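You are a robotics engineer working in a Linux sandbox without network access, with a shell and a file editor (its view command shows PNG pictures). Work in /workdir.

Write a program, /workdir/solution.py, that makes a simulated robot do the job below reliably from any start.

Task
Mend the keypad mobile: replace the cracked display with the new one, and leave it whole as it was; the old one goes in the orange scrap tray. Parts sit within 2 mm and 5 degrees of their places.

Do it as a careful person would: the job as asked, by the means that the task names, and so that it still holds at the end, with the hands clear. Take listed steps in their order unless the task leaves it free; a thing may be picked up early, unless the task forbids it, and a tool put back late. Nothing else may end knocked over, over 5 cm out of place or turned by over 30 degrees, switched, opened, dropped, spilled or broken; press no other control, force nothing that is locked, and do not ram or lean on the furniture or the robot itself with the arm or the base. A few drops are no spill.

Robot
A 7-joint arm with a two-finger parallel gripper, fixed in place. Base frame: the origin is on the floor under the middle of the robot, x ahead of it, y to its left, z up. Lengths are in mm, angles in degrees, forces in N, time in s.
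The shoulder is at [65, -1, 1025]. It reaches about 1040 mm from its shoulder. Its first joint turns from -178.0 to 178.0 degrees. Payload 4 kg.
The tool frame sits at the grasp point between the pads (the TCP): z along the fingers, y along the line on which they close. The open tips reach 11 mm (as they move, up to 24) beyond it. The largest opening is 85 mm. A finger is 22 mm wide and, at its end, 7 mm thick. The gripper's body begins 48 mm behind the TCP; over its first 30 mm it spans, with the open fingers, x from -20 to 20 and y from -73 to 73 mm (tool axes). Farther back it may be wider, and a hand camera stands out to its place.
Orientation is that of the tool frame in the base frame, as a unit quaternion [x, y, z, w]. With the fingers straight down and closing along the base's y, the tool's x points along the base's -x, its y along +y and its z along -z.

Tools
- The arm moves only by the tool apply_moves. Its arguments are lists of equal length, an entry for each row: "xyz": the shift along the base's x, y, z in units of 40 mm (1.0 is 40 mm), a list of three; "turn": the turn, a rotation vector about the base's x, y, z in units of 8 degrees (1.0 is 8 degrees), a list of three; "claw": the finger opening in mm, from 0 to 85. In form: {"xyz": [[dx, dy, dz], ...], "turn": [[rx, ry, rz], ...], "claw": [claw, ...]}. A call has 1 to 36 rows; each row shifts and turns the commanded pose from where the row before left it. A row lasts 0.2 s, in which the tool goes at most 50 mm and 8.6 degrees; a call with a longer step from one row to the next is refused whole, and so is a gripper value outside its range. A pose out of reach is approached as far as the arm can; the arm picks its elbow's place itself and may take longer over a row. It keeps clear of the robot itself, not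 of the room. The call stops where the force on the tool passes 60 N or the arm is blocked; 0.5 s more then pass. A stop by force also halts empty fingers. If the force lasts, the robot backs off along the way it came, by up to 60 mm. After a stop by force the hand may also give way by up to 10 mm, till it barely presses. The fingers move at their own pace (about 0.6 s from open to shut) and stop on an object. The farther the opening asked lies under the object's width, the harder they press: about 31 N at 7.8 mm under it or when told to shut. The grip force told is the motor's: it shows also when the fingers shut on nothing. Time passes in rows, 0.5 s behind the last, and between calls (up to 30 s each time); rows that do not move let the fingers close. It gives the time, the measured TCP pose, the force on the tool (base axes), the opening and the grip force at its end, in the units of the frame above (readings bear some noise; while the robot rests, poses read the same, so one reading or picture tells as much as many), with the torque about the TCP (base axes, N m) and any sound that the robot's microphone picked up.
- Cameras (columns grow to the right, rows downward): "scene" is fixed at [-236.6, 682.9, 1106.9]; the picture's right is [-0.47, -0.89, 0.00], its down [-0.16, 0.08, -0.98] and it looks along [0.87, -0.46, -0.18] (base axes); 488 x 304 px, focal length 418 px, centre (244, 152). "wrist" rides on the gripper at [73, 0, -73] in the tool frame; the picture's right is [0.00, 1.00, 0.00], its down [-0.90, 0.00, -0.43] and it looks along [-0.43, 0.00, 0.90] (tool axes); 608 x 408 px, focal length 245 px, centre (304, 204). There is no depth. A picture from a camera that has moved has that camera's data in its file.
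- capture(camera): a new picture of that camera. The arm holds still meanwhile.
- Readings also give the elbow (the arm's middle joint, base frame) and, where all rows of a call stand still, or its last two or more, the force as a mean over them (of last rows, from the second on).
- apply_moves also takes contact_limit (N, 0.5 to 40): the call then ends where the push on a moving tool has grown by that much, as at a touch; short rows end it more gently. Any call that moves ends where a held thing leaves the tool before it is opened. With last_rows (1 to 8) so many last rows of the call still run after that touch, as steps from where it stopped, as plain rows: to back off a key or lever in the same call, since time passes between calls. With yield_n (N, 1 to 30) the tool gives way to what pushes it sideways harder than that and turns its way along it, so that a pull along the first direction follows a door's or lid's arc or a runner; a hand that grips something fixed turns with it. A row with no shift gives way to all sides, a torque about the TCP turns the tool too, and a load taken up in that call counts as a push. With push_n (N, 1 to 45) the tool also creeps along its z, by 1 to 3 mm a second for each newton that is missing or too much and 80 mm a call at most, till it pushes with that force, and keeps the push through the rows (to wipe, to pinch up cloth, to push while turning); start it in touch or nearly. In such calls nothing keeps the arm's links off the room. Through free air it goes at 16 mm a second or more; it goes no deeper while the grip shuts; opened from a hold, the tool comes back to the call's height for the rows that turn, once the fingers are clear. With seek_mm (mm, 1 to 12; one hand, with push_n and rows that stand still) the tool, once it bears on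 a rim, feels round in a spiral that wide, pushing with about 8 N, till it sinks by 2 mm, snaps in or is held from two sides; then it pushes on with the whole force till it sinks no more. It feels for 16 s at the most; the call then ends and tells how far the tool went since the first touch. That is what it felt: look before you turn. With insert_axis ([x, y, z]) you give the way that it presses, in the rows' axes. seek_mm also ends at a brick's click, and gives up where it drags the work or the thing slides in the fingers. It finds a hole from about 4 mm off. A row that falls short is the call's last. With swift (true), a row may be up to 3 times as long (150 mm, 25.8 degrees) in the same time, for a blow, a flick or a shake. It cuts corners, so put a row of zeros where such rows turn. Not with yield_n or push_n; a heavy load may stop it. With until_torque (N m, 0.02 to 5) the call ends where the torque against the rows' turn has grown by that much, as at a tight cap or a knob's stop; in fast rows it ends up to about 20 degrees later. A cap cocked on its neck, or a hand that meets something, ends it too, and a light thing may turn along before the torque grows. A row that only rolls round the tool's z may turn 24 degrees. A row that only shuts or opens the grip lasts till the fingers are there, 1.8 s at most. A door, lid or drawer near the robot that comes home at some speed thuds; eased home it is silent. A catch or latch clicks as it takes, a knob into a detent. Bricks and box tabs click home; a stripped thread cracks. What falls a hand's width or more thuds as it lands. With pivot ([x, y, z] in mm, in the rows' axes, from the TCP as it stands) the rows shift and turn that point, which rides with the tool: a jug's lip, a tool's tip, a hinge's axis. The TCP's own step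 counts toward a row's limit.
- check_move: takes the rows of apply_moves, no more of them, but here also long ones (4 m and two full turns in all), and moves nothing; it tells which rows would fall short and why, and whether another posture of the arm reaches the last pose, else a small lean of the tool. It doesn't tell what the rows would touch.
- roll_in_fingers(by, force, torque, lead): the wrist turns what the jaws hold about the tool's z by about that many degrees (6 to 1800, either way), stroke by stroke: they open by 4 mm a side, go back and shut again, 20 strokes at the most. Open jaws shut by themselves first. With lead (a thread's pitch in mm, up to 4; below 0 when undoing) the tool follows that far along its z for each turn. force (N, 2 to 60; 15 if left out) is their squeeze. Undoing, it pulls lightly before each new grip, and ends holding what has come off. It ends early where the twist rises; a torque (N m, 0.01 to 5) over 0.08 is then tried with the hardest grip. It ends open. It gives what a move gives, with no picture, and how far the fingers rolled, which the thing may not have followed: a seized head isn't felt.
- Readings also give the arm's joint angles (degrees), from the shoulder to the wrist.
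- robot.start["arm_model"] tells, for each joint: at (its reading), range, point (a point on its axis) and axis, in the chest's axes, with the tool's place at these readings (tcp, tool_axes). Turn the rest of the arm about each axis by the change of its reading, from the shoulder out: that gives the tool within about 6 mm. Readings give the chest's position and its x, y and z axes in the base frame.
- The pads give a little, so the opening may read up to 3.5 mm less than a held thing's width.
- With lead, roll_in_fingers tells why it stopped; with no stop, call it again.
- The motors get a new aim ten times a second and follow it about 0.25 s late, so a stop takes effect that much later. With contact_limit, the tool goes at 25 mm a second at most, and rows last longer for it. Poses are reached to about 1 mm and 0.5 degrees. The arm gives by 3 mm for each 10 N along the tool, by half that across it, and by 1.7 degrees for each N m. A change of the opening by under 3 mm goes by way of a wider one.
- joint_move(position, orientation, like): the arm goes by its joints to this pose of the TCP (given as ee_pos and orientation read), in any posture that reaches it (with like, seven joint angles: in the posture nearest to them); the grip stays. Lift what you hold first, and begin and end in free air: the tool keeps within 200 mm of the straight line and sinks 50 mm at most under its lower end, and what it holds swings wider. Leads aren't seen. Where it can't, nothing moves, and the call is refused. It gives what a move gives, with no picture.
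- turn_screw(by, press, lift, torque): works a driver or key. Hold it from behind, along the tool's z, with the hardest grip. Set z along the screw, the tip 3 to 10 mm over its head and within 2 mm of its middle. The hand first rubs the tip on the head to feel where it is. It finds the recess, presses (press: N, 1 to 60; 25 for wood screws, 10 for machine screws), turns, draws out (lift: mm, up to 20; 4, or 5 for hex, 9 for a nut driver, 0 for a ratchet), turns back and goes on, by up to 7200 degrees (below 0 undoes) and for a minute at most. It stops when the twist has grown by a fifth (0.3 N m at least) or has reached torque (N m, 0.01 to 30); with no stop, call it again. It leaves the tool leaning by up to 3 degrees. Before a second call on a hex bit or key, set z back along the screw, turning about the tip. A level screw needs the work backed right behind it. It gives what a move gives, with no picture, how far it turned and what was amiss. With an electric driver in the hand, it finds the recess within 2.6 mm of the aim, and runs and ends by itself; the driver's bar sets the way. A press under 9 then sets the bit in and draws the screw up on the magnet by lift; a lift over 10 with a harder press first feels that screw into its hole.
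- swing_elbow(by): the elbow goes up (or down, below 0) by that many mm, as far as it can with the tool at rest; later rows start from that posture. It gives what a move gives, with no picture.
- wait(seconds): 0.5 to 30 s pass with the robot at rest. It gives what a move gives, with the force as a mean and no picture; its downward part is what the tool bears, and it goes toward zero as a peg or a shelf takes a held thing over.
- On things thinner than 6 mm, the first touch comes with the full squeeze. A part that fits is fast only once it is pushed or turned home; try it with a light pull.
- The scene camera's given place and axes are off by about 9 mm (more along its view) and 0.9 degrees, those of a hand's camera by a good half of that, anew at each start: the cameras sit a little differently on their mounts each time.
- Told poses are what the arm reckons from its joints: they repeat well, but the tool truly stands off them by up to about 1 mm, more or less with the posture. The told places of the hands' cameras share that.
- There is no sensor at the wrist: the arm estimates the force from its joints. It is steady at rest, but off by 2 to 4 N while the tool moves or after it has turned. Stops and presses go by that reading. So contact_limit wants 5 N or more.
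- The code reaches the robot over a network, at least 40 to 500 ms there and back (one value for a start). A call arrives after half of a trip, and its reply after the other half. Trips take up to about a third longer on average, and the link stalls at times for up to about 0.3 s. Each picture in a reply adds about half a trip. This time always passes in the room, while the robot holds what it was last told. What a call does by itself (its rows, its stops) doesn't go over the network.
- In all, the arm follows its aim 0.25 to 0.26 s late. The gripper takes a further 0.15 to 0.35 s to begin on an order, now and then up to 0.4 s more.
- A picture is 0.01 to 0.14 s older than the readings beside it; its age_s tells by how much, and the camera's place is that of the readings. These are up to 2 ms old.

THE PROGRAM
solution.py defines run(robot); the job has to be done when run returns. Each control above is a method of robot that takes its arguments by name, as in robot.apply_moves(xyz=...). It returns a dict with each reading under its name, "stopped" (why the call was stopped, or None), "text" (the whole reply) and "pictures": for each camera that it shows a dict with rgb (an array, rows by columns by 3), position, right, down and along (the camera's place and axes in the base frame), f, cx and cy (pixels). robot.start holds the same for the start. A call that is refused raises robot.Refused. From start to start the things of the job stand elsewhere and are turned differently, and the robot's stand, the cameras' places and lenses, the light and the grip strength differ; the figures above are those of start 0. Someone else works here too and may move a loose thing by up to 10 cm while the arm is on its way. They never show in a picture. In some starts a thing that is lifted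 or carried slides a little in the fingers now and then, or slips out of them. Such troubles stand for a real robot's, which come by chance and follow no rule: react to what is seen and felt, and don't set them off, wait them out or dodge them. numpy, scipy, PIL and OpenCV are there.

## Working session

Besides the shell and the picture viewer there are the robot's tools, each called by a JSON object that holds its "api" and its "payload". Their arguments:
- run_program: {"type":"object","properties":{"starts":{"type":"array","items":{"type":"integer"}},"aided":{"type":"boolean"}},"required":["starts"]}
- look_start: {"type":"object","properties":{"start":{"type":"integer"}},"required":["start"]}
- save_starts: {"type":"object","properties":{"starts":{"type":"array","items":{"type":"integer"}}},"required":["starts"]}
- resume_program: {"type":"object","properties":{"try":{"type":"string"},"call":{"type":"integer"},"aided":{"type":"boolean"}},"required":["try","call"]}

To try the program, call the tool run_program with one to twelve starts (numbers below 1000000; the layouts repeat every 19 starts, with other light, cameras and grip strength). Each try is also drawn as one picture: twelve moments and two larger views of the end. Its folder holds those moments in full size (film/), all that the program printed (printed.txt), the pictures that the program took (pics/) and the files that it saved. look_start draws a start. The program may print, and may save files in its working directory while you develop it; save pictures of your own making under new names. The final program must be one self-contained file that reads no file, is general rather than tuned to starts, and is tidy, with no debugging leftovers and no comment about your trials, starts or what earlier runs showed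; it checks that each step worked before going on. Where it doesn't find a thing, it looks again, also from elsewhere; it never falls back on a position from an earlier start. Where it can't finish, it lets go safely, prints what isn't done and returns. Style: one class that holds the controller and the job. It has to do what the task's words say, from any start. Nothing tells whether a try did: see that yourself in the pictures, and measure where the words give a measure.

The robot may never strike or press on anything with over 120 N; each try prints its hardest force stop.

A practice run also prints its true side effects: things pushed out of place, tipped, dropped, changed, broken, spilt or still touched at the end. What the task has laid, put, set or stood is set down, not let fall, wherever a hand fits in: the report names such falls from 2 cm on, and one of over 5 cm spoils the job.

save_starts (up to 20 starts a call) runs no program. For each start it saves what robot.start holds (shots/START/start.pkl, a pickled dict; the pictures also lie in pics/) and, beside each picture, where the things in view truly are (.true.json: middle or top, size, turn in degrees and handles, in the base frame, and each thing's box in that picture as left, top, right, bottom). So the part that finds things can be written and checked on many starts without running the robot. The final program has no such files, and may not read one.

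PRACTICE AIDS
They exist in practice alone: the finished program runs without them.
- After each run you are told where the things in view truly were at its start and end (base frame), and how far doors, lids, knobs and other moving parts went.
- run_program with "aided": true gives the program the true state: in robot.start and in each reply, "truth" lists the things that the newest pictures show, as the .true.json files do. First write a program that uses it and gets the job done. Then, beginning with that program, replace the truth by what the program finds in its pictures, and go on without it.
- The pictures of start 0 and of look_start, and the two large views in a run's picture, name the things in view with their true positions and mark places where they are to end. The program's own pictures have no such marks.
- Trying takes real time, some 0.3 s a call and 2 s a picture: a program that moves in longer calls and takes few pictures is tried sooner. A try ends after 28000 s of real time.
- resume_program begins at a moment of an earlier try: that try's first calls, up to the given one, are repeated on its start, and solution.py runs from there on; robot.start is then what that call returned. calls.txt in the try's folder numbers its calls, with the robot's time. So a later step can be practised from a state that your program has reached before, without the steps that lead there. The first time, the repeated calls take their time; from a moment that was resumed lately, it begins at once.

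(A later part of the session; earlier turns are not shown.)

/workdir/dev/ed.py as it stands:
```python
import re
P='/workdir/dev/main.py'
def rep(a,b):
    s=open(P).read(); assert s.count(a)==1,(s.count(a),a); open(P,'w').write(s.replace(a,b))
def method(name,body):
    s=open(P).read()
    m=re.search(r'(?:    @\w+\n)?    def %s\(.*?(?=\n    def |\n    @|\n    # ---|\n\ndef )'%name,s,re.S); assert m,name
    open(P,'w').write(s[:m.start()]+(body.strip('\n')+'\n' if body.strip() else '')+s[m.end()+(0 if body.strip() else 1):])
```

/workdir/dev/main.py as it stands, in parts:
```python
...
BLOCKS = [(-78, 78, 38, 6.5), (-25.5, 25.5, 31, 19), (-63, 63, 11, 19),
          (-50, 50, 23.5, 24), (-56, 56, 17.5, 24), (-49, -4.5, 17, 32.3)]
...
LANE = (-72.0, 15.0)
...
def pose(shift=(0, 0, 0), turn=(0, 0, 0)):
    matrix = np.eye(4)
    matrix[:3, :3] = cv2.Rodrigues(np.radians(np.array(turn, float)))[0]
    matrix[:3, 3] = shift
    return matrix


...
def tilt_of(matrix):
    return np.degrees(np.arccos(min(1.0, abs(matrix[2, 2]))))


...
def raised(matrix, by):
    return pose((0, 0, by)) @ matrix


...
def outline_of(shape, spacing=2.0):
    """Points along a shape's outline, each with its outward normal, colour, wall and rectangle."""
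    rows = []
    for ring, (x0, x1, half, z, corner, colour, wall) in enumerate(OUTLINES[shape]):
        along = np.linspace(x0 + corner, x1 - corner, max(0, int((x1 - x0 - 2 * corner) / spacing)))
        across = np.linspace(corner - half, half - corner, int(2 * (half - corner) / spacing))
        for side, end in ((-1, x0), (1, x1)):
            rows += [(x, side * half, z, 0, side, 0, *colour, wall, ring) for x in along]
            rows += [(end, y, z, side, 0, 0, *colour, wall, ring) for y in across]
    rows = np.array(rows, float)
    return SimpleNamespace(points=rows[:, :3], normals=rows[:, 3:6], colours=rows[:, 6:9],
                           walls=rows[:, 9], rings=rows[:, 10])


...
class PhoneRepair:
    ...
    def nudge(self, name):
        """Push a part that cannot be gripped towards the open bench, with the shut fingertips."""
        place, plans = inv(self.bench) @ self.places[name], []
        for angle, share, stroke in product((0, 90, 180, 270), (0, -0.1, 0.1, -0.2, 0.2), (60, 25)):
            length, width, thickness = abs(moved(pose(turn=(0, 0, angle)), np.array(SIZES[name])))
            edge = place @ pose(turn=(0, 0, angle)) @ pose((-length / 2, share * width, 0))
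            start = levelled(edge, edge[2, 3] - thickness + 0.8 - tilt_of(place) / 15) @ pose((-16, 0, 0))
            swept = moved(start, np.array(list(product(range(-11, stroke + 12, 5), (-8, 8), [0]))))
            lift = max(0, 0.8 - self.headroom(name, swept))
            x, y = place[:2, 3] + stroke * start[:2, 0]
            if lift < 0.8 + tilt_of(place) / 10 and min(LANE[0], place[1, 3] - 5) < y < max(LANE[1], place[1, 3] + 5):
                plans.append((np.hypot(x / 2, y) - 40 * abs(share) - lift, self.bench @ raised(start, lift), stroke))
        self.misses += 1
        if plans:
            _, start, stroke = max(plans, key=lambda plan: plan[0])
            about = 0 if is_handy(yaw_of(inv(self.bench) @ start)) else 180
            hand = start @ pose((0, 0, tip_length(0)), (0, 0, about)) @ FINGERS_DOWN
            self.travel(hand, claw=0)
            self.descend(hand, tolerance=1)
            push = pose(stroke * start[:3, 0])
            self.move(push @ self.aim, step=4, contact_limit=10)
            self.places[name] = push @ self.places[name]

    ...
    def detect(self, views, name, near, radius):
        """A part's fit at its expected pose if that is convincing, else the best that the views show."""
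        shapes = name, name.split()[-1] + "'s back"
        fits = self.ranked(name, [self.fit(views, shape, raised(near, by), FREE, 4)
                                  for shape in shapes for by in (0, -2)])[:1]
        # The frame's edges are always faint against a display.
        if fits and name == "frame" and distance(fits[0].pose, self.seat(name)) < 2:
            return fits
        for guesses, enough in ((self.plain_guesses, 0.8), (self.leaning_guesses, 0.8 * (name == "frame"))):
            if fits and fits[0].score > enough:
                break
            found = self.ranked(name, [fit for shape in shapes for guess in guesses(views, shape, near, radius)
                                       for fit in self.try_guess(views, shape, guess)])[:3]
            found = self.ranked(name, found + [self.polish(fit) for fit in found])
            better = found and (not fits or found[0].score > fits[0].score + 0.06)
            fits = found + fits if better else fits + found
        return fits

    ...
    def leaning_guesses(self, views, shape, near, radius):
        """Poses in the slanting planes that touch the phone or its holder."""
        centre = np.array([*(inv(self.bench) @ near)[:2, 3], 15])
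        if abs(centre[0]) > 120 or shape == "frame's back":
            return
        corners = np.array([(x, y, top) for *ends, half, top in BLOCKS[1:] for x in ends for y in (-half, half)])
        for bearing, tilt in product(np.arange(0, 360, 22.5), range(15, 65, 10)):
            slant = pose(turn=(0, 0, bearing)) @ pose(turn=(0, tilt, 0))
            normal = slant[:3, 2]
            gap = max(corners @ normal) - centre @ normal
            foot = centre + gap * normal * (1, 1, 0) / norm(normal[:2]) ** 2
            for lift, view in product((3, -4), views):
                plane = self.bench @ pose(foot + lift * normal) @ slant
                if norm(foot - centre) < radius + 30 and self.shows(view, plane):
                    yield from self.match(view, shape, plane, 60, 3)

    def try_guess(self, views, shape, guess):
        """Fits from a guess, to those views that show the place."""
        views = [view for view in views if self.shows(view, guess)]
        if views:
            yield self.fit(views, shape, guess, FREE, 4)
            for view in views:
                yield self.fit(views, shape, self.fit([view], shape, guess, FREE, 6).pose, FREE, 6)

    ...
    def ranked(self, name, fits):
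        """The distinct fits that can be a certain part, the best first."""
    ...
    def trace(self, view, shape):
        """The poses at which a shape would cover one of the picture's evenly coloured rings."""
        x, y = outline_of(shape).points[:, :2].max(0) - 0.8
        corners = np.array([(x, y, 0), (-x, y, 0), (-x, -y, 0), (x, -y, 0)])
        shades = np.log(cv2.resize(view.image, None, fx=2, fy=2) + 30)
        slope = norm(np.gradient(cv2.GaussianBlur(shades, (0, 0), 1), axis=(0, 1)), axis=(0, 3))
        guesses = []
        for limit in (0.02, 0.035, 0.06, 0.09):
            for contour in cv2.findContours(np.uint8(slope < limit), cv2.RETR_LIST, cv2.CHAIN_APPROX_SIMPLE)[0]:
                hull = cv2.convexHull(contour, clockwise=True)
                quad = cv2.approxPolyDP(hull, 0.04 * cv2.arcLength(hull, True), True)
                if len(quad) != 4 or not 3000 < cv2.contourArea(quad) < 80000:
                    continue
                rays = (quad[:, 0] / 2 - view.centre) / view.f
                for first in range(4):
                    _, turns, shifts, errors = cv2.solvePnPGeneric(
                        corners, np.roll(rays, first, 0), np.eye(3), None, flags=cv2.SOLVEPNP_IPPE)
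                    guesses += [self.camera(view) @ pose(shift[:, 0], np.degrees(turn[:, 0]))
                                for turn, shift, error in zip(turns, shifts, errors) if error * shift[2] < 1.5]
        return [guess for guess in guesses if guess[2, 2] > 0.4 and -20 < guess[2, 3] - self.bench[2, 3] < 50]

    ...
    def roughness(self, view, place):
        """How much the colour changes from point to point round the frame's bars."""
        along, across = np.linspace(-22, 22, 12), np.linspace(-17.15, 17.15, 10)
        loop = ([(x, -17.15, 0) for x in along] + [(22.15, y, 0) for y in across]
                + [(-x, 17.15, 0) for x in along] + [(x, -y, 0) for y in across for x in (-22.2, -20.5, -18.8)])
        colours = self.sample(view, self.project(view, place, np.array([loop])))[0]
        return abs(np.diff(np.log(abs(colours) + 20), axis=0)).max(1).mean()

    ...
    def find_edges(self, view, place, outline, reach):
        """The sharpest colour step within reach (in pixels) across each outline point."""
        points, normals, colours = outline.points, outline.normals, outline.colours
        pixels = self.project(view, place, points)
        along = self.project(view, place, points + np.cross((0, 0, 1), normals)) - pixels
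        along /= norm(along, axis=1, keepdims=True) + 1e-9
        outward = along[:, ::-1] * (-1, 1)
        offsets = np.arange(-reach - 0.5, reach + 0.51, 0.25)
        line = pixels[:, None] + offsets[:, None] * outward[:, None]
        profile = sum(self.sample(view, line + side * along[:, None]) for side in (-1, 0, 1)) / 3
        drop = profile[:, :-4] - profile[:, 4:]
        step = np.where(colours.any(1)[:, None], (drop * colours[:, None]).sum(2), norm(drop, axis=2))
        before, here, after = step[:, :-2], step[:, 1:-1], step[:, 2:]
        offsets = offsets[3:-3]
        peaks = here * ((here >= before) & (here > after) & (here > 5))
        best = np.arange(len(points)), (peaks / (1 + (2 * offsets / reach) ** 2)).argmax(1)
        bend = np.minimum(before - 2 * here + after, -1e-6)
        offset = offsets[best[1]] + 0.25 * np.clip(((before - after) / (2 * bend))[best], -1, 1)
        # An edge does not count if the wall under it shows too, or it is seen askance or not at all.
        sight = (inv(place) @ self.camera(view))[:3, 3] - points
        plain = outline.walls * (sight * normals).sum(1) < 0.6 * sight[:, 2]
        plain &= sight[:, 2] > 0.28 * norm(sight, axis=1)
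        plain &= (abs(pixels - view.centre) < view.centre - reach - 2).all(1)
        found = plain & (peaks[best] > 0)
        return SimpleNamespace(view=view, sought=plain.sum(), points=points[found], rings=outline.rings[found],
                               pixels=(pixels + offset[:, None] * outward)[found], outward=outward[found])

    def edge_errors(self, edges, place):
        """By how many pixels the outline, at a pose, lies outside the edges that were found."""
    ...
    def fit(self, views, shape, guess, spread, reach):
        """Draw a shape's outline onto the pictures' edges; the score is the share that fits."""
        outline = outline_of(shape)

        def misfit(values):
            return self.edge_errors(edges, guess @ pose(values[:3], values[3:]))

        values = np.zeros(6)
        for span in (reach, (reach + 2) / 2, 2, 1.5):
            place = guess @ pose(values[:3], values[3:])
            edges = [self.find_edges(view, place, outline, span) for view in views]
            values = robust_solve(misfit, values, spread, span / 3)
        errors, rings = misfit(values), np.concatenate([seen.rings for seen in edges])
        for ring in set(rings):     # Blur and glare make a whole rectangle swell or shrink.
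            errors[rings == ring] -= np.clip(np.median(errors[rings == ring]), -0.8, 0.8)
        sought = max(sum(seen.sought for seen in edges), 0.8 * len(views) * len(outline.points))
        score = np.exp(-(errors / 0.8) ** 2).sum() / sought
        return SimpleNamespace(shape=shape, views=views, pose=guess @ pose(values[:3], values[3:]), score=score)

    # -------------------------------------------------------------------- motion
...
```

```bash
cd /workdir/dev && cat > e.py <<'EOF'
from ed import *
rep('''            if lift < 0.8 + tilt_of(place) / 10 and min(LANE[0], place[1, 3] - 5) < y < max(LANE[1], place[1, 3] + 5):
                plans.append((np.hypot(x / 2, y) - 40 * abs(share) - lift, self.bench @ raised(start, lift), stroke))
''','''            in_lane = min(LANE[0], place[1, 3] - 5) < y < max(LANE[1], place[1, 3] + 5)
            if in_lane and lift < 0.8 + tilt_of(place) / 10:
                merit = np.hypot(x / 2, y) - 40 * abs(share) - lift
                plans.append((merit, self.bench @ raised(start, lift), stroke))
''')
rep('''            found = self.ranked(name, [fit for shape in shapes for guess in guesses(views, shape, near, radius)
                                       for fit in self.try_guess(views, shape, guess)])[:3]
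''','''            found = self.ranked(name, [fit for shape in shapes
                                       for guess in guesses(views, shape, near, radius)
                                       for fit in self.try_guess(views, shape, guess)])[:3]
''')
rep('''        corners = np.array([(x, y, top) for *ends, half, top in BLOCKS[1:] for x in ends for y in (-half, half)])
''','''        corners = np.array([(x, y, top) for *ends, half, top in BLOCKS[1:]
                            for x in ends for y in (-half, half)])
''')
rep('''            for contour in cv2.findContours(np.uint8(slope < limit), cv2.RETR_LIST, cv2.CHAIN_APPROX_SIMPLE)[0]:
''','''            even = np.uint8(slope < limit)
            for contour in cv2.findContours(even, cv2.RETR_LIST, cv2.CHAIN_APPROX_SIMPLE)[0]:
''')
rep('''zip(turns, shifts, errors) if error * shift[2] < 1.5]''','''zip(turns, shifts, errors)
                                if error * shift[2] < 1.5]''')
rep('''for x in along] + [(x, -y, 0) for y in across for x in (-22.2, -20.5, -18.8)])''','''for x in along]
                + [(x, -y, 0) for y in across for x in (-22.2, -20.5, -18.8)])''')
rep('''        return SimpleNamespace(view=view, sought=plain.sum(), points=points[found], rings=outline.rings[found],
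                               pixels=(pixels + offset[:, None] * outward)[found], outward=outward[found])
''','''        return SimpleNamespace(view=view, sought=plain.sum(), points=points[found],
                               rings=outline.rings[found], outward=outward[found],
                               pixels=(pixels + offset[:, None] * outward)[found])
''')
rep('''        return SimpleNamespace(shape=shape, views=views, pose=guess @ pose(values[:3], values[3:]), score=score)
''','''        place = guess @ pose(values[:3], values[3:])
        return SimpleNamespace(shape=shape, views=views, pose=place, score=score)
''')
EOF
python e.py; cd ..; cp dev/main.py dev/main_v10.py; cp dev/main.py solution.py; python -c "import solution"; awk 'length>110' solution.py; wc -l solution.py
```

```text
1058 solution.py
```

{"api": "run_program", "payload": {"starts": [200,201,202,203,204,205,206,207,208,209,210,211]}}

```text
start 200: the program ran to its end; ended at 361 s after 320 calls; force stops 0; side effects: none; picture: runs/035_start200/film.png
truly, at the start (base frame, mm): new display middle [533.0, 409.0, 815.0], turned -24.0 degrees; keypad phone middle [435.0, 534.0, 821.0], turned -45.0 degrees; black keypad middle [416.0, 553.0, 827.0], turned -45.0 degrees; red front cover middle [435.0, 534.0, 827.0], turned -45.0 degrees; cracked display middle [453.0, 515.0, 826.0], turned -45.0 degrees; scrap top [643.0, 318.0, 804.0], turned -45.0 degrees; orange scrap tray middle [643.0, 318.0, 811.0], turned -45.0 degrees
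truly, at the end (base frame, mm): new display middle [453.0, 515.0, 826.0], turned -45.0 degrees; keypad phone middle [435.0, 534.0, 821.0], turned -45.0 degrees; black keypad middle [416.0, 553.0, 827.0], turned -45.0 degrees; red front cover middle [435.0, 534.0, 827.0], turned -45.0 degrees; cracked display middle [642.0, 320.0, 806.0], turned -45.0 degrees; scrap top [643.0, 318.0, 804.0], turned -45.0 degrees; keypad phone leaflet middle [547.0, 646.0, 933.0], turned -45.0 degrees; display rest middle [533.0, 409.0, 806.0], turned -24.0 degrees; orange scrap tray middle [643.0, 318.0, 811.0], turned -45.0 degrees; warmer plug middle [792.0, 481.0, 844.0], turned 135.0 degrees
truly, parts that move: glass cleaner trigger turns from 0 (shut) to 20 (open) degrees: -0 at the start, -0 to -0 on the way, -0 at the end
The display is replaced and the phone is closed.

start 201: the program ran to its end; ended at 432 s after 359 calls; force stops 0; side effects: none; picture: runs/035_start201/film.png
truly, at the start (base frame, mm): new display middle [493.0, 364.0, 815.0], turned -57.0 degrees; keypad phone middle [400.0, 499.0, 821.0], turned -45.0 degrees; black keypad middle [380.0, 518.0, 827.0], turned -45.0 degrees; red front cover middle [400.0, 499.0, 827.0], turned -45.0 degrees; cracked display middle [418.0, 480.0, 826.0], turned -45.0 degrees; scrap top [608.0, 283.0, 804.0], turned -45.0 degrees; display rest middle [493.0, 364.0, 806.0], turned -57.0 degrees; orange scrap tray middle [608.0, 283.0, 811.0], turned -45.0 degrees; keypad phone leaflet middle [517.0, 598.0, 933.0], turned -44.0 degrees; warmer plug middle [757.0, 445.0, 844.0], turned 135.0 degrees
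truly, at the end (base frame, mm): new display middle [418.0, 480.0, 826.0], turned -45.0 degrees; keypad phone middle [400.0, 499.0, 821.0], turned -45.0 degrees; black keypad middle [380.0, 518.0, 827.0], turned -45.0 degrees; red front cover middle [400.0, 499.0, 827.0], turned -45.0 degrees; cracked display middle [607.0, 285.0, 806.0], turned -45.0 degrees; scrap top [608.0, 283.0, 804.0], turned -45.0 degrees; keypad phone leaflet middle [517.0, 598.0, 933.0], turned -44.0 degrees; display rest middle [493.0, 364.0, 806.0], turned -57.0 degrees; orange scrap tray middle [608.0, 283.0, 811.0], turned -45.0 degrees; screen warmer middle [679.0, 735.0, 839.0], turned 135.0 degrees; warmer plug middle [757.0, 445.0, 844.0], turned 135.0 degrees; warmer cord middle [789.0, 547.0, 817.0]
The cover slipped out of the fingers.
The display is replaced and the phone is closed.

start 202: the program ran to its end; ended at 346 s after 295 calls; force stops 0; side effects: none; picture: runs/035_start202/film.png
truly, at the start (base frame, mm): new display middle [506.0, 226.0, 815.0], turned -73.0 degrees; keypad phone middle [400.0, 357.0, 821.0], turned -45.0 degrees; black keypad middle [380.0, 376.0, 827.0], turned -45.0 degrees; red front cover middle [400.0, 357.0, 827.0], turned -45.0 degrees; cracked display middle [418.0, 339.0, 826.0], turned -45.0 degrees; scrap top [608.0, 141.0, 804.0], turned -45.0 degrees; display rest middle [506.0, 226.0, 806.0], turned -73.0 degrees; keypad phone leaflet middle [506.0, 469.0, 933.0], turned -46.0 degrees
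truly, at the end (base frame, mm): new display middle [418.0, 339.0, 826.0], turned -45.0 degrees; keypad phone middle [400.0, 357.0, 821.0], turned -45.0 degrees; black keypad middle [380.0, 376.0, 827.0], turned -45.0 degrees; steel screen frame middle [418.0, 339.0, 827.0], turned -45.0 degrees; red front cover middle [400.0, 357.0, 827.0], turned -45.0 degrees; cracked display middle [610.0, 145.0, 806.0], turned -46.0 degrees; scrap top [610.0, 143.0, 804.0], turned -45.0 degrees; keypad phone leaflet middle [506.0, 469.0, 933.0], turned -46.0 degrees; display rest middle [506.0, 226.0, 806.0], turned -73.0 degrees; orange scrap tray middle [610.0, 143.0, 811.0], turned -45.0 degrees; screen warmer middle [679.0, 594.0, 839.0], turned 135.0 degrees; warmer plug middle [757.0, 304.0, 844.0], turned 135.0 degrees; warmer cord middle [789.0, 405.0, 817.0]
The display is replaced and the phone is closed.

start 203: the program ran to its end; ended at 345 s after 294 calls; force stops 0; side effects: none; picture: runs/035_start203/film.png
truly, at the start (base frame, mm): new display middle [547.0, 343.0, 815.0], turned -68.0 degrees; keypad phone middle [435.0, 463.0, 821.0], turned -45.0 degrees; black keypad middle [416.0, 482.0, 827.0], turned -45.0 degrees; red front cover middle [435.0, 463.0, 827.0], turned -45.0 degrees; cracked display middle [453.0, 445.0, 826.0], turned -45.0 degrees; scrap top [643.0, 247.0, 804.0], turned -45.0 degrees
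truly, at the end (base frame, mm): new display middle [453.0, 445.0, 826.0], turned -45.0 degrees; keypad phone middle [435.0, 463.0, 821.0], turned -45.0 degrees; black keypad middle [416.0, 482.0, 827.0], turned -45.0 degrees; red front cover middle [435.0, 463.0, 827.0], turned -45.0 degrees; cracked display middle [641.0, 249.0, 806.0], turned -45.0 degrees; scrap top [643.0, 247.0, 804.0], turned -45.0 degrees; keypad phone leaflet middle [547.0, 575.0, 933.0], turned -45.0 degrees; display rest middle [547.0, 343.0, 806.0], turned -68.0 degrees; orange scrap tray middle [643.0, 247.0, 811.0], turned -45.0 degrees; screen warmer middle [714.0, 700.0, 839.0], turned 135.0 degrees; warmer plug middle [792.0, 410.0, 844.0], turned 135.0 degrees; warmer cord middle [824.0, 511.0, 817.0]
The display is replaced and the phone is closed.

start 204: the program ran to its end; ended at 358 s after 302 calls; force stops 0; side effects: none; picture: runs/035_start204/film.png
truly, at the start (base frame, mm): new display middle [512.0, 298.0, 815.0], turned -55.0 degrees; keypad phone middle [400.0, 428.0, 821.0], turned -45.0 degrees; black keypad middle [380.0, 447.0, 827.0], turned -45.0 degrees; red front cover middle [400.0, 428.0, 827.0], turned -45.0 degrees; cracked display middle [418.0, 409.0, 826.0], turned -45.0 degrees; scrap top [608.0, 212.0, 804.0], turned -45.0 degrees; orange scrap tray middle [608.0, 212.0, 811.0], turned -45.0 degrees; display rest middle [512.0, 298.0, 806.0], turned -55.0 degrees; glass cleaner trigger middle [872.0, 298.0, 1025.0], turned to -0.0 degrees (shut 0.0, open 20.0)
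truly, at the end (base frame, mm): new display middle [418.0, 409.0, 826.0], turned -45.0 degrees; keypad phone middle [400.0, 428.0, 821.0], turned -45.0 degrees; black keypad middle [380.0, 447.0, 827.0], turned -45.0 degrees; red front cover middle [400.0, 428.0, 827.0], turned -45.0 degrees; cracked display middle [606.0, 213.0, 806.0], turned -45.0 degrees; scrap top [607.0, 212.0, 804.0], turned -45.0 degrees; keypad phone leaflet middle [512.0, 540.0, 933.0], turned -45.0 degrees; display rest middle [512.0, 298.0, 806.0], turned -55.0 degrees; orange scrap tray middle [607.0, 212.0, 811.0], turned -45.0 degrees; screen warmer middle [679.0, 665.0, 839.0], turned 135.0 degrees
truly, parts that move: glass cleaner trigger turns from 0 (shut) to 20 (open) degrees: -0 at the start, -0 to -0 on the way, -0 at the end
The display is replaced and the phone is closed.

start 205: the program ran to its end; ended at 341 s after 310 calls; force stops 0; side effects: none; picture: runs/035_start205/film.png
truly, at the start (base frame, mm): new display middle [544.0, 298.0, 815.0], turned -45.0 degrees; keypad phone middle [470.0, 428.0, 821.0], turned -45.0 degrees; black keypad middle [451.0, 447.0, 827.0], turned -45.0 degrees; red front cover middle [470.0, 428.0, 827.0], turned -45.0 degrees; cracked display middle [489.0, 409.0, 826.0], turned -45.0 degrees; scrap top [679.0, 212.0, 804.0], turned -45.0 degrees; orange scrap tray middle [679.0, 212.0, 811.0], turned -45.0 degrees
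truly, at the end (base frame, mm): new display middle [489.0, 409.0, 826.0], turned -45.0 degrees; keypad phone middle [470.0, 428.0, 821.0], turned -45.0 degrees; black keypad middle [451.0, 447.0, 827.0], turned -45.0 degrees; red front cover middle [470.0, 428.0, 827.0], turned -45.0 degrees; cracked display middle [680.0, 216.0, 806.0], turned -45.0 degrees; scrap top [679.0, 213.0, 804.0], turned -45.0 degrees; keypad phone leaflet middle [577.0, 536.0, 933.0], turned -44.0 degrees; display rest middle [544.0, 298.0, 806.0], turned -45.0 degrees; orange scrap tray middle [679.0, 213.0, 811.0], turned -45.0 degrees; screen warmer middle [750.0, 665.0, 839.0], turned 135.0 degrees
truly, parts that move: glass cleaner trigger turns from 0 (shut) to 20 (open) degrees: -0 at the start, -0 to -0 on the way, -0 at the end
The display is replaced and the phone is closed.

start 206: the program ran to its end; ended at 317 s after 306 calls; force stops 0; side effects: none; picture: runs/035_start206/film.png
truly, at the start (base frame, mm): new display middle [412.0, 378.0, 815.0], turned -72.0 degrees; keypad phone middle [329.0, 499.0, 821.0], turned -45.0 degrees; black keypad middle [310.0, 518.0, 827.0], turned -45.0 degrees; red front cover middle [329.0, 499.0, 827.0], turned -45.0 degrees; cracked display middle [347.0, 480.0, 826.0], turned -45.0 degrees; scrap top [537.0, 283.0, 804.0], turned -45.0 degrees; orange scrap tray middle [537.0, 283.0, 811.0], turned -45.0 degrees; display rest middle [412.0, 378.0, 806.0], turned -72.0 degrees
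truly, at the end (base frame, mm): new display middle [347.0, 480.0, 826.0], turned -45.0 degrees; keypad phone middle [329.0, 499.0, 821.0], turned -45.0 degrees; black keypad middle [310.0, 518.0, 827.0], turned -45.0 degrees; red front cover middle [329.0, 499.0, 827.0], turned -45.0 degrees; cracked display middle [537.0, 285.0, 806.0], turned -45.0 degrees; scrap top [537.0, 283.0, 804.0], turned -45.0 degrees; keypad phone leaflet middle [426.0, 614.0, 933.0], turned -45.0 degrees; display rest middle [412.0, 378.0, 806.0], turned -72.0 degrees; orange scrap tray middle [537.0, 283.0, 811.0], turned -45.0 degrees
truly, parts that move: glass cleaner trigger turns from 0 (shut) to 20 (open) degrees: -0 at the start, -0 to -0 on the way, -0 at the end
The display is replaced and the phone is closed.

start 207: the program ran to its end; ended at 356 s after 319 calls; force stops 0; side effects: none; picture: runs/035_start207/film.png
truly, at the start (base frame, mm): new display middle [637.0, 261.0, 815.0], turned -43.0 degrees; keypad phone middle [541.0, 428.0, 821.0], turned -45.0 degrees; black keypad middle [522.0, 447.0, 827.0], turned -45.0 degrees; red front cover middle [541.0, 428.0, 827.0], turned -45.0 degrees; cracked display middle [559.0, 409.0, 826.0], turned -45.0 degrees; scrap top [750.0, 212.0, 804.0], turned -45.0 degrees; display rest middle [637.0, 261.0, 806.0], turned -43.0 degrees; orange scrap tray middle [750.0, 212.0, 811.0], turned -45.0 degrees
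truly, at the end (base frame, mm): new display middle [560.0, 409.0, 826.0], turned -45.0 degrees; keypad phone middle [541.0, 428.0, 821.0], turned -45.0 degrees; black keypad middle [522.0, 447.0, 827.0], turned -45.0 degrees; red front cover middle [541.0, 428.0, 827.0], turned -45.0 degrees; cracked display middle [749.0, 213.0, 806.0], turned -45.0 degrees; scrap top [752.0, 214.0, 804.0], turned -45.0 degrees; keypad phone leaflet middle [653.0, 540.0, 933.0], turned -45.0 degrees; display rest middle [637.0, 261.0, 806.0], turned -43.0 degrees; orange scrap tray middle [752.0, 214.0, 811.0], turned -45.0 degrees; screen warmer middle [820.0, 665.0, 839.0], turned 135.0 degrees; warmer plug middle [898.0, 375.0, 844.0], turned 135.0 degrees; warmer cord middle [930.0, 476.0, 817.0]
truly, parts that move: glass cleaner trigger turns from 0 (shut) to 20 (open) degrees: -0 at the start, -0 to -0 on the way, -0 at the end
The display is replaced and the phone is closed.

start 208: the program ran to its end; ended at 368 s after 302 calls; force stops 0; side effects: none; picture: runs/035_start208/film.png
truly, at the start (base frame, mm): new display middle [540.0, 389.0, 815.0], turned -28.0 degrees; keypad phone middle [435.0, 534.0, 821.0], turned -45.0 degrees; black keypad middle [416.0, 553.0, 827.0], turned -45.0 degrees; red front cover middle [435.0, 534.0, 827.0], turned -45.0 degrees; cracked display middle [453.0, 515.0, 826.0], turned -45.0 degrees; scrap top [643.0, 318.0, 804.0], turned -45.0 degrees
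truly, at the end (base frame, mm): new display middle [453.0, 515.0, 826.0], turned -45.0 degrees; keypad phone middle [435.0, 534.0, 821.0], turned -45.0 degrees; black keypad middle [416.0, 553.0, 827.0], turned -45.0 degrees; red front cover middle [435.0, 534.0, 827.0], turned -45.0 degrees; cracked display middle [642.0, 320.0, 806.0], turned -45.0 degrees; scrap top [643.0, 318.0, 804.0], turned -45.0 degrees; keypad phone leaflet middle [535.0, 653.0, 933.0], turned -46.0 degrees; display rest middle [540.0, 389.0, 806.0], turned -28.0 degrees; orange scrap tray middle [643.0, 318.0, 811.0], turned -45.0 degrees; screen warmer middle [714.0, 771.0, 839.0], turned 135.0 degrees; warmer plug middle [792.0, 481.0, 844.0], turned 135.0 degrees; warmer cord middle [824.0, 582.0, 817.0]
The display is replaced and the phone is closed.

start 209: the program ran to its end; ended at 356 s after 308 calls; force stops 0; side effects: none; picture: runs/035_start209/film.png
truly, at the start (base frame, mm): new display middle [605.0, 236.0, 815.0], turned -57.0 degrees; keypad phone middle [506.0, 392.0, 821.0], turned -45.0 degrees; black keypad middle [486.0, 412.0, 827.0], turned -45.0 degrees; red front cover middle [506.0, 392.0, 827.0], turned -45.0 degrees; cracked display middle [524.0, 374.0, 826.0], turned -45.0 degrees; scrap top [714.0, 177.0, 804.0], turned -45.0 degrees; display rest middle [605.0, 236.0, 806.0], turned -57.0 degrees; orange scrap tray middle [714.0, 177.0, 811.0], turned -45.0 degrees
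truly, at the end (base frame, mm): new display middle [524.0, 374.0, 826.0], turned -45.0 degrees; keypad phone middle [506.0, 392.0, 821.0], turned -45.0 degrees; black keypad middle [486.0, 412.0, 827.0], turned -45.0 degrees; red front cover middle [506.0, 392.0, 827.0], turned -45.0 degrees; cracked display middle [714.0, 178.0, 806.0], turned -45.0 degrees; scrap top [714.0, 177.0, 804.0], turned -45.0 degrees; keypad phone leaflet middle [618.0, 505.0, 933.0], turned -45.0 degrees; display rest middle [605.0, 236.0, 806.0], turned -57.0 degrees; orange scrap tray middle [714.0, 177.0, 811.0], turned -45.0 degrees; screen warmer middle [785.0, 629.0, 839.0], turned 135.0 degrees
truly, parts that move: glass cleaner trigger turns from 0 (shut) to 20 (open) degrees: -0 at the start, -0 to -0 on the way, -0 at the end
The display is replaced and the phone is closed.

start 210: the program ran to its end; ended at 349 s after 322 calls; force stops 0; side effects: none; picture: runs/035_start210/film.png
truly, at the start (base frame, mm): new display middle [539.0, 265.0, 815.0], turned -62.0 degrees; keypad phone middle [435.0, 392.0, 821.0], turned -45.0 degrees; black keypad middle [416.0, 412.0, 827.0], turned -45.0 degrees; red front cover middle [435.0, 392.0, 827.0], turned -45.0 degrees; cracked display middle [453.0, 374.0, 826.0], turned -45.0 degrees; scrap top [643.0, 177.0, 804.0], turned -45.0 degrees; orange scrap tray middle [643.0, 177.0, 811.0], turned -45.0 degrees
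truly, at the end (base frame, mm): new display middle [453.0, 374.0, 826.0], turned -45.0 degrees; keypad phone middle [435.0, 392.0, 821.0], turned -45.0 degrees; black keypad middle [416.0, 412.0, 827.0], turned -45.0 degrees; red front cover middle [435.0, 392.0, 827.0], turned -45.0 degrees; cracked display middle [643.0, 179.0, 806.0], turned -45.0 degrees; scrap top [643.0, 177.0, 804.0], turned -45.0 degrees; keypad phone leaflet middle [547.0, 505.0, 933.0], turned -45.0 degrees; display rest middle [539.0, 265.0, 806.0], turned -62.0 degrees; orange scrap tray middle [643.0, 177.0, 811.0], turned -45.0 degrees; screen warmer middle [714.0, 629.0, 839.0], turned 135.0 degrees; warmer plug middle [792.0, 339.0, 844.0], turned 135.0 degrees; warmer cord middle [824.0, 441.0, 817.0]
The display is replaced and the phone is closed.

start 211: the program ran to its end; ended at 409 s after 312 calls; force stops 0; side effects: none; picture: runs/035_start211/film.png
truly, at the start (base frame, mm): new display middle [663.0, 361.0, 815.0], turned -40.0 degrees; keypad phone middle [541.0, 499.0, 821.0], turned -45.0 degrees; black keypad middle [522.0, 518.0, 827.0], turned -45.0 degrees; red front cover middle [541.0, 499.0, 827.0], turned -45.0 degrees; cracked display middle [559.0, 480.0, 826.0], turned -45.0 degrees; scrap top [750.0, 283.0, 804.0], turned -45.0 degrees; display rest middle [663.0, 361.0, 806.0], turned -40.0 degrees
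truly, at the end (base frame, mm): new display middle [559.0, 480.0, 826.0], turned -45.0 degrees; keypad phone middle [541.0, 499.0, 821.0], turned -45.0 degrees; black keypad middle [522.0, 518.0, 827.0], turned -45.0 degrees; red front cover middle [541.0, 499.0, 827.0], turned -45.0 degrees; cracked display middle [753.0, 289.0, 806.0], turned -44.0 degrees; scrap top [753.0, 286.0, 804.0], turned -44.0 degrees; keypad phone leaflet middle [626.0, 631.0, 933.0], turned -45.0 degrees; display rest middle [663.0, 361.0, 806.0], turned -40.0 degrees; orange scrap tray middle [753.0, 286.0, 811.0], turned -44.0 degrees; screen warmer middle [820.0, 735.0, 839.0], turned 135.0 degrees
truly, parts that move: glass cleaner trigger turns from 0 (shut) to 20 (open) degrees: -0 at the start, -0 to -0 on the way, -0 at the end
The display is replaced and the phone is closed.
```

{"api": "run_program", "payload": {"starts": [212,213,214,215,216,217,218,5001,77002,310003,654321,999983]}}

```text
start 212: the program ran to its end; ended at 418 s after 309 calls; force stops 0; side effects: none; picture: runs/036_start212/film.png
truly, at the start (base frame, mm): new display middle [511.0, 380.0, 815.0], turned -21.0 degrees; keypad phone middle [400.0, 499.0, 821.0], turned -45.0 degrees; black keypad middle [380.0, 518.0, 827.0], turned -45.0 degrees; red front cover middle [400.0, 499.0, 827.0], turned -45.0 degrees; cracked display middle [418.0, 480.0, 826.0], turned -45.0 degrees; scrap top [608.0, 283.0, 804.0], turned -45.0 degrees; display rest middle [511.0, 380.0, 806.0], turned -21.0 degrees
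truly, at the end (base frame, mm): new display middle [418.0, 480.0, 826.0], turned -45.0 degrees; keypad phone middle [400.0, 499.0, 821.0], turned -45.0 degrees; black keypad middle [380.0, 518.0, 827.0], turned -45.0 degrees; red front cover middle [400.0, 499.0, 827.0], turned -45.0 degrees; cracked display middle [608.0, 285.0, 806.0], turned -45.0 degrees; scrap top [608.0, 283.0, 804.0], turned -45.0 degrees; keypad phone leaflet middle [512.0, 611.0, 933.0], turned -45.0 degrees; display rest middle [511.0, 380.0, 806.0], turned -21.0 degrees; orange scrap tray middle [608.0, 283.0, 811.0], turned -45.0 degrees; warmer plug middle [757.0, 445.0, 844.0], turned 135.0 degrees
truly, parts that move: glass cleaner trigger turns from 0 (shut) to 20 (open) degrees: -0 at the start, -0 to -0 on the way, -0 at the end
The fingers missed the frame.
The display is replaced and the phone is closed.

start 213: the program ran to its end; ended at 406 s after 294 calls; force stops 0; side effects: none; picture: runs/036_start213/film.png
truly, at the start (base frame, mm): new display middle [466.0, 271.0, 815.0], turned -51.0 degrees; keypad phone middle [364.0, 392.0, 821.0], turned -45.0 degrees; black keypad middle [345.0, 412.0, 827.0], turned -45.0 degrees; red front cover middle [364.0, 392.0, 827.0], turned -45.0 degrees; cracked display middle [383.0, 374.0, 826.0], turned -45.0 degrees; scrap top [573.0, 177.0, 804.0], turned -45.0 degrees
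truly, at the end (base frame, mm): new display middle [382.0, 374.0, 826.0], turned -45.0 degrees; keypad phone middle [364.0, 392.0, 821.0], turned -45.0 degrees; black keypad middle [345.0, 412.0, 827.0], turned -45.0 degrees; red front cover middle [364.0, 392.0, 827.0], turned -45.0 degrees; cracked display middle [571.0, 180.0, 806.0], turned -44.0 degrees; scrap top [572.0, 177.0, 804.0], turned -45.0 degrees; keypad phone leaflet middle [476.0, 505.0, 933.0], turned -45.0 degrees; display rest middle [466.0, 271.0, 806.0], turned -51.0 degrees; orange scrap tray middle [572.0, 177.0, 811.0], turned -45.0 degrees; screen warmer middle [643.0, 629.0, 839.0], turned 135.0 degrees; warmer plug middle [721.0, 339.0, 844.0], turned 135.0 degrees; warmer cord middle [753.0, 441.0, 817.0]
The display is replaced and the phone is closed.

start 214: the program ran to its end; ended at 344 s after 334 calls; force stops 0; side effects: none; picture: runs/036_start214/film.png
truly, at the start (base frame, mm): new display middle [571.0, 270.0, 815.0], turned -48.0 degrees; keypad phone middle [435.0, 392.0, 821.0], turned -45.0 degrees; black keypad middle [416.0, 412.0, 827.0], turned -45.0 degrees; red front cover middle [435.0, 392.0, 827.0], turned -45.0 degrees; cracked display middle [453.0, 374.0, 826.0], turned -45.0 degrees; scrap top [643.0, 177.0, 804.0], turned -45.0 degrees; orange scrap tray middle [643.0, 177.0, 811.0], turned -45.0 degrees; display rest middle [571.0, 270.0, 806.0], turned -48.0 degrees
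truly, at the end (base frame, mm): new display middle [453.0, 374.0, 826.0], turned -45.0 degrees; keypad phone middle [435.0, 392.0, 821.0], turned -45.0 degrees; black keypad middle [416.0, 412.0, 827.0], turned -45.0 degrees; red front cover middle [435.0, 392.0, 827.0], turned -45.0 degrees; cracked display middle [641.0, 178.0, 806.0], turned -45.0 degrees; scrap top [642.0, 176.0, 804.0], turned -45.0 degrees; keypad phone leaflet middle [547.0, 505.0, 933.0], turned -45.0 degrees; display rest middle [571.0, 270.0, 806.0], turned -48.0 degrees; orange scrap tray middle [642.0, 176.0, 811.0], turned -45.0 degrees; screen warmer middle [714.0, 629.0, 839.0], turned 135.0 degrees; warmer plug middle [792.0, 339.0, 844.0], turned 135.0 degrees; warmer cord middle [824.0, 441.0, 817.0]
The frame slipped out of the fingers.
The display is replaced and the phone is closed.

start 215: the program ran to its end; ended at 342 s after 301 calls; force stops 0; side effects: none; picture: runs/036_start215/film.png
truly, at the start (base frame, mm): new display middle [510.0, 180.0, 815.0], turned -41.0 degrees; keypad phone middle [435.0, 322.0, 821.0], turned -45.0 degrees; black keypad middle [416.0, 341.0, 827.0], turned -45.0 degrees; red front cover middle [435.0, 322.0, 827.0], turned -45.0 degrees; cracked display middle [453.0, 303.0, 826.0], turned -45.0 degrees; scrap top [643.0, 106.0, 804.0], turned -45.0 degrees; display rest middle [510.0, 180.0, 806.0], turned -41.0 degrees; keypad phone leaflet middle [555.0, 417.0, 933.0], turned -45.0 degrees; orange scrap tray middle [643.0, 106.0, 811.0], turned -45.0 degrees; warmer plug middle [792.0, 269.0, 844.0], turned 135.0 degrees
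truly, at the end (base frame, mm): new display middle [453.0, 303.0, 826.0], turned -45.0 degrees; keypad phone middle [435.0, 322.0, 821.0], turned -45.0 degrees; black keypad middle [416.0, 341.0, 827.0], turned -45.0 degrees; steel screen frame middle [453.0, 303.0, 827.0], turned -45.0 degrees; red front cover middle [435.0, 322.0, 827.0], turned -45.0 degrees; cracked display middle [641.0, 107.0, 806.0], turned -45.0 degrees; scrap top [641.0, 105.0, 804.0], turned -45.0 degrees; keypad phone leaflet middle [555.0, 417.0, 933.0], turned -45.0 degrees; display rest middle [510.0, 180.0, 806.0], turned -41.0 degrees; orange scrap tray middle [641.0, 105.0, 811.0], turned -45.0 degrees; screen warmer middle [714.0, 559.0, 839.0], turned 135.0 degrees; warmer plug middle [792.0, 269.0, 844.0], turned 135.0 degrees; warmer cord middle [824.0, 370.0, 817.0]
The display is replaced and the phone is closed.

start 216: the program ran to its end; ended at 330 s after 301 calls; force stops 0; side effects: none; picture: runs/036_start216/film.png
truly, at the start (base frame, mm): new display middle [557.0, 363.0, 815.0], turned -38.0 degrees; keypad phone middle [470.0, 499.0, 821.0], turned -45.0 degrees; black keypad middle [451.0, 518.0, 827.0], turned -45.0 degrees; red front cover middle [470.0, 499.0, 827.0], turned -45.0 degrees; cracked display middle [489.0, 480.0, 826.0], turned -45.0 degrees
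truly, at the end (base frame, mm): new display middle [489.0, 480.0, 826.0], turned -45.0 degrees; keypad phone middle [470.0, 499.0, 821.0], turned -45.0 degrees; black keypad middle [451.0, 518.0, 827.0], turned -45.0 degrees; red front cover middle [470.0, 499.0, 827.0], turned -45.0 degrees; cracked display middle [677.0, 284.0, 806.0], turned -45.0 degrees; scrap top [677.0, 282.0, 804.0], turned -45.0 degrees; keypad phone leaflet middle [582.0, 611.0, 933.0], turned -45.0 degrees; display rest middle [557.0, 363.0, 806.0], turned -38.0 degrees; orange scrap tray middle [677.0, 282.0, 811.0], turned -45.0 degrees; screen warmer middle [750.0, 735.0, 839.0], turned 135.0 degrees
truly, parts that move: glass cleaner trigger turns from 0 (shut) to 20 (open) degrees: -0 at the start, -0 to -0 on the way, -0 at the end
The display is replaced and the phone is closed.

start 217: the program ran to its end; ended at 421 s after 310 calls; force stops 0; side effects: none; picture: runs/036_start217/film.png
truly, at the start (base frame, mm): new display middle [485.0, 356.0, 815.0], turned -57.0 degrees; keypad phone middle [400.0, 499.0, 821.0], turned -45.0 degrees; black keypad middle [380.0, 518.0, 827.0], turned -45.0 degrees; red front cover middle [400.0, 499.0, 827.0], turned -45.0 degrees; cracked display middle [418.0, 480.0, 826.0], turned -45.0 degrees; scrap top [608.0, 283.0, 804.0], turned -45.0 degrees; display rest middle [485.0, 356.0, 806.0], turned -57.0 degrees; orange scrap tray middle [608.0, 283.0, 811.0], turned -45.0 degrees; keypad phone leaflet middle [507.0, 604.0, 933.0], turned -47.0 degrees
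truly, at the end (base frame, mm): new display middle [418.0, 480.0, 826.0], turned -45.0 degrees; keypad phone middle [400.0, 499.0, 821.0], turned -45.0 degrees; black keypad middle [380.0, 518.0, 827.0], turned -45.0 degrees; red front cover middle [400.0, 499.0, 827.0], turned -45.0 degrees; cracked display middle [609.0, 287.0, 806.0], turned -48.0 degrees; scrap top [612.0, 286.0, 804.0], turned -45.0 degrees; keypad phone leaflet middle [507.0, 604.0, 933.0], turned -47.0 degrees; display rest middle [485.0, 356.0, 806.0], turned -57.0 degrees; orange scrap tray middle [612.0, 286.0, 811.0], turned -45.0 degrees; warmer plug middle [757.0, 445.0, 844.0], turned 135.0 degrees; screen warmer middle [679.0, 735.0, 839.0], turned 135.0 degrees; warmer cord middle [789.0, 547.0, 817.0]
The display is replaced and the phone is closed.

start 218: the program ran to its end; ended at 326 s after 294 calls; force stops 0; side effects: none; picture: runs/036_start218/film.png
truly, at the start (base frame, mm): new display middle [449.0, 253.0, 815.0], turned -34.0 degrees; keypad phone middle [364.0, 392.0, 821.0], turned -45.0 degrees; black keypad middle [345.0, 412.0, 827.0], turned -45.0 degrees; red front cover middle [364.0, 392.0, 827.0], turned -45.0 degrees; cracked display middle [383.0, 374.0, 826.0], turned -45.0 degrees; scrap top [573.0, 177.0, 804.0], turned -45.0 degrees; display rest middle [449.0, 253.0, 806.0], turned -34.0 degrees; orange scrap tray middle [573.0, 177.0, 811.0], turned -45.0 degrees; keypad phone leaflet middle [476.0, 505.0, 933.0], turned -45.0 degrees; warmer plug middle [721.0, 339.0, 844.0], turned 135.0 degrees; glass cleaner trigger middle [837.0, 263.0, 1025.0], turned to -0.0 degrees (shut 0.0, open 20.0)
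truly, at the end (base frame, mm): new display middle [383.0, 374.0, 826.0], turned -45.0 degrees; keypad phone middle [364.0, 392.0, 821.0], turned -45.0 degrees; black keypad middle [345.0, 412.0, 827.0], turned -45.0 degrees; red front cover middle [364.0, 392.0, 827.0], turned -45.0 degrees; cracked display middle [572.0, 178.0, 806.0], turned -45.0 degrees; scrap top [572.0, 177.0, 804.0], turned -45.0 degrees; keypad phone leaflet middle [476.0, 505.0, 933.0], turned -45.0 degrees; display rest middle [449.0, 253.0, 806.0], turned -34.0 degrees; orange scrap tray middle [572.0, 177.0, 811.0], turned -45.0 degrees; screen warmer middle [643.0, 629.0, 839.0], turned 135.0 degrees; warmer plug middle [721.0, 339.0, 844.0], turned 135.0 degrees; warmer cord middle [753.0, 441.0, 817.0]
truly, parts that move: glass cleaner trigger turns from 0 (shut) to 20 (open) degrees: -0 at the start, -0 to -0 on the way, -0 at the end
The display is replaced and the phone is closed.

start 5001: the program ran to its end; ended at 364 s after 383 calls; force stops 0; side effects: none; picture: runs/036_start5001/film.png
truly, at the start (base frame, mm): new display middle [466.0, 271.0, 815.0], turned -51.0 degrees; keypad phone middle [364.0, 392.0, 821.0], turned -45.0 degrees; black keypad middle [345.0, 412.0, 827.0], turned -45.0 degrees; red front cover middle [364.0, 392.0, 827.0], turned -45.0 degrees; cracked display middle [383.0, 374.0, 826.0], turned -45.0 degrees; scrap top [573.0, 177.0, 804.0], turned -45.0 degrees
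truly, at the end (base frame, mm): new display middle [383.0, 374.0, 826.0], turned -45.0 degrees; keypad phone middle [364.0, 392.0, 821.0], turned -45.0 degrees; black keypad middle [345.0, 412.0, 827.0], turned -45.0 degrees; red front cover middle [364.0, 392.0, 827.0], turned -45.0 degrees; cracked display middle [585.0, 169.0, 806.0], turned -45.0 degrees; scrap top [573.0, 177.0, 804.0], turned -45.0 degrees; keypad phone leaflet middle [476.0, 505.0, 933.0], turned -45.0 degrees; display rest middle [466.0, 271.0, 806.0], turned -51.0 degrees; orange scrap tray middle [573.0, 177.0, 811.0], turned -45.0 degrees; screen warmer middle [643.0, 629.0, 839.0], turned 135.0 degrees; warmer plug middle [721.0, 339.0, 844.0], turned 135.0 degrees; warmer cord middle [753.0, 441.0, 817.0]
The cracked display slipped out of the fingers.
The display is replaced and the phone is closed.

start 77002: the program ran to its end; ended at 356 s after 309 calls; force stops 0; side effects: none; picture: runs/036_start77002/film.png
truly, at the start (base frame, mm): new display middle [512.0, 298.0, 815.0], turned -55.0 degrees; keypad phone middle [400.0, 428.0, 821.0], turned -45.0 degrees; black keypad middle [380.0, 447.0, 827.0], turned -45.0 degrees; red front cover middle [400.0, 428.0, 827.0], turned -45.0 degrees; cracked display middle [418.0, 409.0, 826.0], turned -45.0 degrees; scrap top [608.0, 212.0, 804.0], turned -45.0 degrees; display rest middle [512.0, 298.0, 806.0], turned -55.0 degrees; keypad phone leaflet middle [512.0, 540.0, 933.0], turned -45.0 degrees; orange scrap tray middle [608.0, 212.0, 811.0], turned -45.0 degrees
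truly, at the end (base frame, mm): new display middle [418.0, 409.0, 826.0], turned -45.0 degrees; keypad phone middle [400.0, 428.0, 821.0], turned -45.0 degrees; black keypad middle [380.0, 447.0, 827.0], turned -45.0 degrees; steel screen frame middle [418.0, 409.0, 827.0], turned -45.0 degrees; red front cover middle [400.0, 428.0, 827.0], turned -45.0 degrees; cracked display middle [606.0, 213.0, 806.0], turned -46.0 degrees; scrap top [607.0, 212.0, 804.0], turned -45.0 degrees; keypad phone leaflet middle [512.0, 540.0, 933.0], turned -45.0 degrees; display rest middle [512.0, 298.0, 806.0], turned -55.0 degrees; orange scrap tray middle [607.0, 212.0, 811.0], turned -45.0 degrees; screen warmer middle [679.0, 665.0, 839.0], turned 135.0 degrees; warmer plug middle [757.0, 375.0, 844.0], turned 135.0 degrees; warmer cord middle [789.0, 476.0, 817.0]
The display is replaced and the phone is closed.

start 310003: the program ran to its end; ended at 386 s after 298 calls; force stops 0; side effects: none; picture: runs/036_start310003/film.png
truly, at the start (base frame, mm): new display middle [540.0, 389.0, 815.0], turned -28.0 degrees; keypad phone middle [435.0, 534.0, 821.0], turned -45.0 degrees; black keypad middle [416.0, 553.0, 827.0], turned -45.0 degrees; red front cover middle [435.0, 534.0, 827.0], turned -45.0 degrees; cracked display middle [453.0, 515.0, 826.0], turned -45.0 degrees; scrap top [643.0, 318.0, 804.0], turned -45.0 degrees; display rest middle [540.0, 389.0, 806.0], turned -28.0 degrees; keypad phone leaflet middle [535.0, 653.0, 933.0], turned -46.0 degrees
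truly, at the end (base frame, mm): new display middle [453.0, 515.0, 826.0], turned -45.0 degrees; keypad phone middle [435.0, 534.0, 821.0], turned -45.0 degrees; black keypad middle [416.0, 553.0, 827.0], turned -45.0 degrees; red front cover middle [435.0, 534.0, 827.0], turned -45.0 degrees; cracked display middle [644.0, 319.0, 806.0], turned -46.0 degrees; scrap top [644.0, 318.0, 804.0], turned -45.0 degrees; keypad phone leaflet middle [535.0, 653.0, 933.0], turned -46.0 degrees; display rest middle [540.0, 389.0, 806.0], turned -28.0 degrees; orange scrap tray middle [644.0, 318.0, 811.0], turned -45.0 degrees; screen warmer middle [714.0, 771.0, 839.0], turned 135.0 degrees; warmer plug middle [792.0, 481.0, 844.0], turned 135.0 degrees; warmer cord middle [824.0, 582.0, 817.0]
truly, parts that move: glass cleaner trigger turns from 0 (shut) to 20 (open) degrees: -0 at the start, -0 to -0 on the way, -0 at the end
The cover slipped out of the fingers.
The frame slipped out of the fingers.
The display is replaced and the phone is closed.

start 654321: the program ran to its end; ended at 371 s after 334 calls; force stops 0; side effects: none; picture: runs/036_start654321/film.png
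truly, at the start (base frame, mm): new display middle [540.0, 389.0, 815.0], turned -28.0 degrees; keypad phone middle [435.0, 534.0, 821.0], turned -45.0 degrees; black keypad middle [416.0, 553.0, 827.0], turned -45.0 degrees; red front cover middle [435.0, 534.0, 827.0], turned -45.0 degrees; cracked display middle [453.0, 515.0, 826.0], turned -45.0 degrees; scrap top [643.0, 318.0, 804.0], turned -45.0 degrees; orange scrap tray middle [643.0, 318.0, 811.0], turned -45.0 degrees
truly, at the end (base frame, mm): new display middle [453.0, 515.0, 826.0], turned -45.0 degrees; keypad phone middle [435.0, 534.0, 821.0], turned -45.0 degrees; black keypad middle [416.0, 553.0, 827.0], turned -45.0 degrees; red front cover middle [435.0, 534.0, 827.0], turned -45.0 degrees; cracked display middle [641.0, 320.0, 806.0], turned -46.0 degrees; scrap top [642.0, 317.0, 804.0], turned -45.0 degrees; keypad phone leaflet middle [535.0, 653.0, 933.0], turned -46.0 degrees; display rest middle [540.0, 389.0, 806.0], turned -28.0 degrees; orange scrap tray middle [642.0, 317.0, 811.0], turned -45.0 degrees; warmer plug middle [792.0, 481.0, 844.0], turned 135.0 degrees
truly, parts that move: glass cleaner trigger turns from 0 (shut) to 20 (open) degrees: -0 at the start, -0 to -0 on the way, -0 at the end
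The new display slipped out of the fingers.
The display is replaced and the phone is closed.

start 999983: the program ran to its end; ended at 352 s after 329 calls; force stops 0; side effects: none; picture: runs/036_start999983/film.png
truly, at the start (base frame, mm): new display middle [547.0, 343.0, 815.0], turned -68.0 degrees; keypad phone middle [435.0, 463.0, 821.0], turned -45.0 degrees; black keypad middle [416.0, 482.0, 827.0], turned -45.0 degrees; red front cover middle [435.0, 463.0, 827.0], turned -45.0 degrees; cracked display middle [453.0, 445.0, 826.0], turned -45.0 degrees; scrap top [643.0, 247.0, 804.0], turned -45.0 degrees; display rest middle [547.0, 343.0, 806.0], turned -68.0 degrees; orange scrap tray middle [643.0, 247.0, 811.0], turned -45.0 degrees
truly, at the end (base frame, mm): new display middle [453.0, 445.0, 826.0], turned -45.0 degrees; keypad phone middle [435.0, 463.0, 821.0], turned -45.0 degrees; black keypad middle [416.0, 482.0, 827.0], turned -45.0 degrees; red front cover middle [435.0, 463.0, 827.0], turned -45.0 degrees; cracked display middle [642.0, 248.0, 806.0], turned -46.0 degrees; scrap top [642.0, 246.0, 804.0], turned -45.0 degrees; keypad phone leaflet middle [547.0, 575.0, 933.0], turned -45.0 degrees; display rest middle [547.0, 343.0, 806.0], turned -68.0 degrees; orange scrap tray middle [642.0, 246.0, 811.0], turned -45.0 degrees; screen warmer middle [714.0, 700.0, 839.0], turned 135.0 degrees; warmer plug middle [792.0, 410.0, 844.0], turned 135.0 degrees; warmer cord middle [824.0, 511.0, 817.0]
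truly, parts that move: glass cleaner trigger turns from 0 (shut) to 20 (open) degrees: -0 at the start, -0 to -0 on the way, -0 at the end
The cracked display slipped out of the fingers.
The cracked display slipped out of the fingers.
The display is replaced and the phone is closed.
```

```bash
cd /workdir && ls runs/035_start200/pics | tail -30 | tr '\n' ' '; ls runs/035_start200; ls runs/035_start200/pics/*.png | wc -l
```

```text
249_wrist.json 249_wrist.png 261_wrist.json 261_wrist.png 276_wrist.json 276_wrist.png 279_wrist.json 279_wrist.png 289_wrist.json 289_wrist.png 292_wrist.json 292_wrist.png 295_wrist.json 295_wrist.png 298_wrist.json 298_wrist.png 310_wrist.json 310_wrist.png 313_wrist.json 313_wrist.png 337_wrist.json 337_wrist.png 341_wrist.json 341_wrist.png 350_wrist.json 350_wrist.png 353_wrist.json 353_wrist.png 356_wrist.json 356_wrist.png calls.txt
film
film.png
pics
printed.txt
solution.py
60
```

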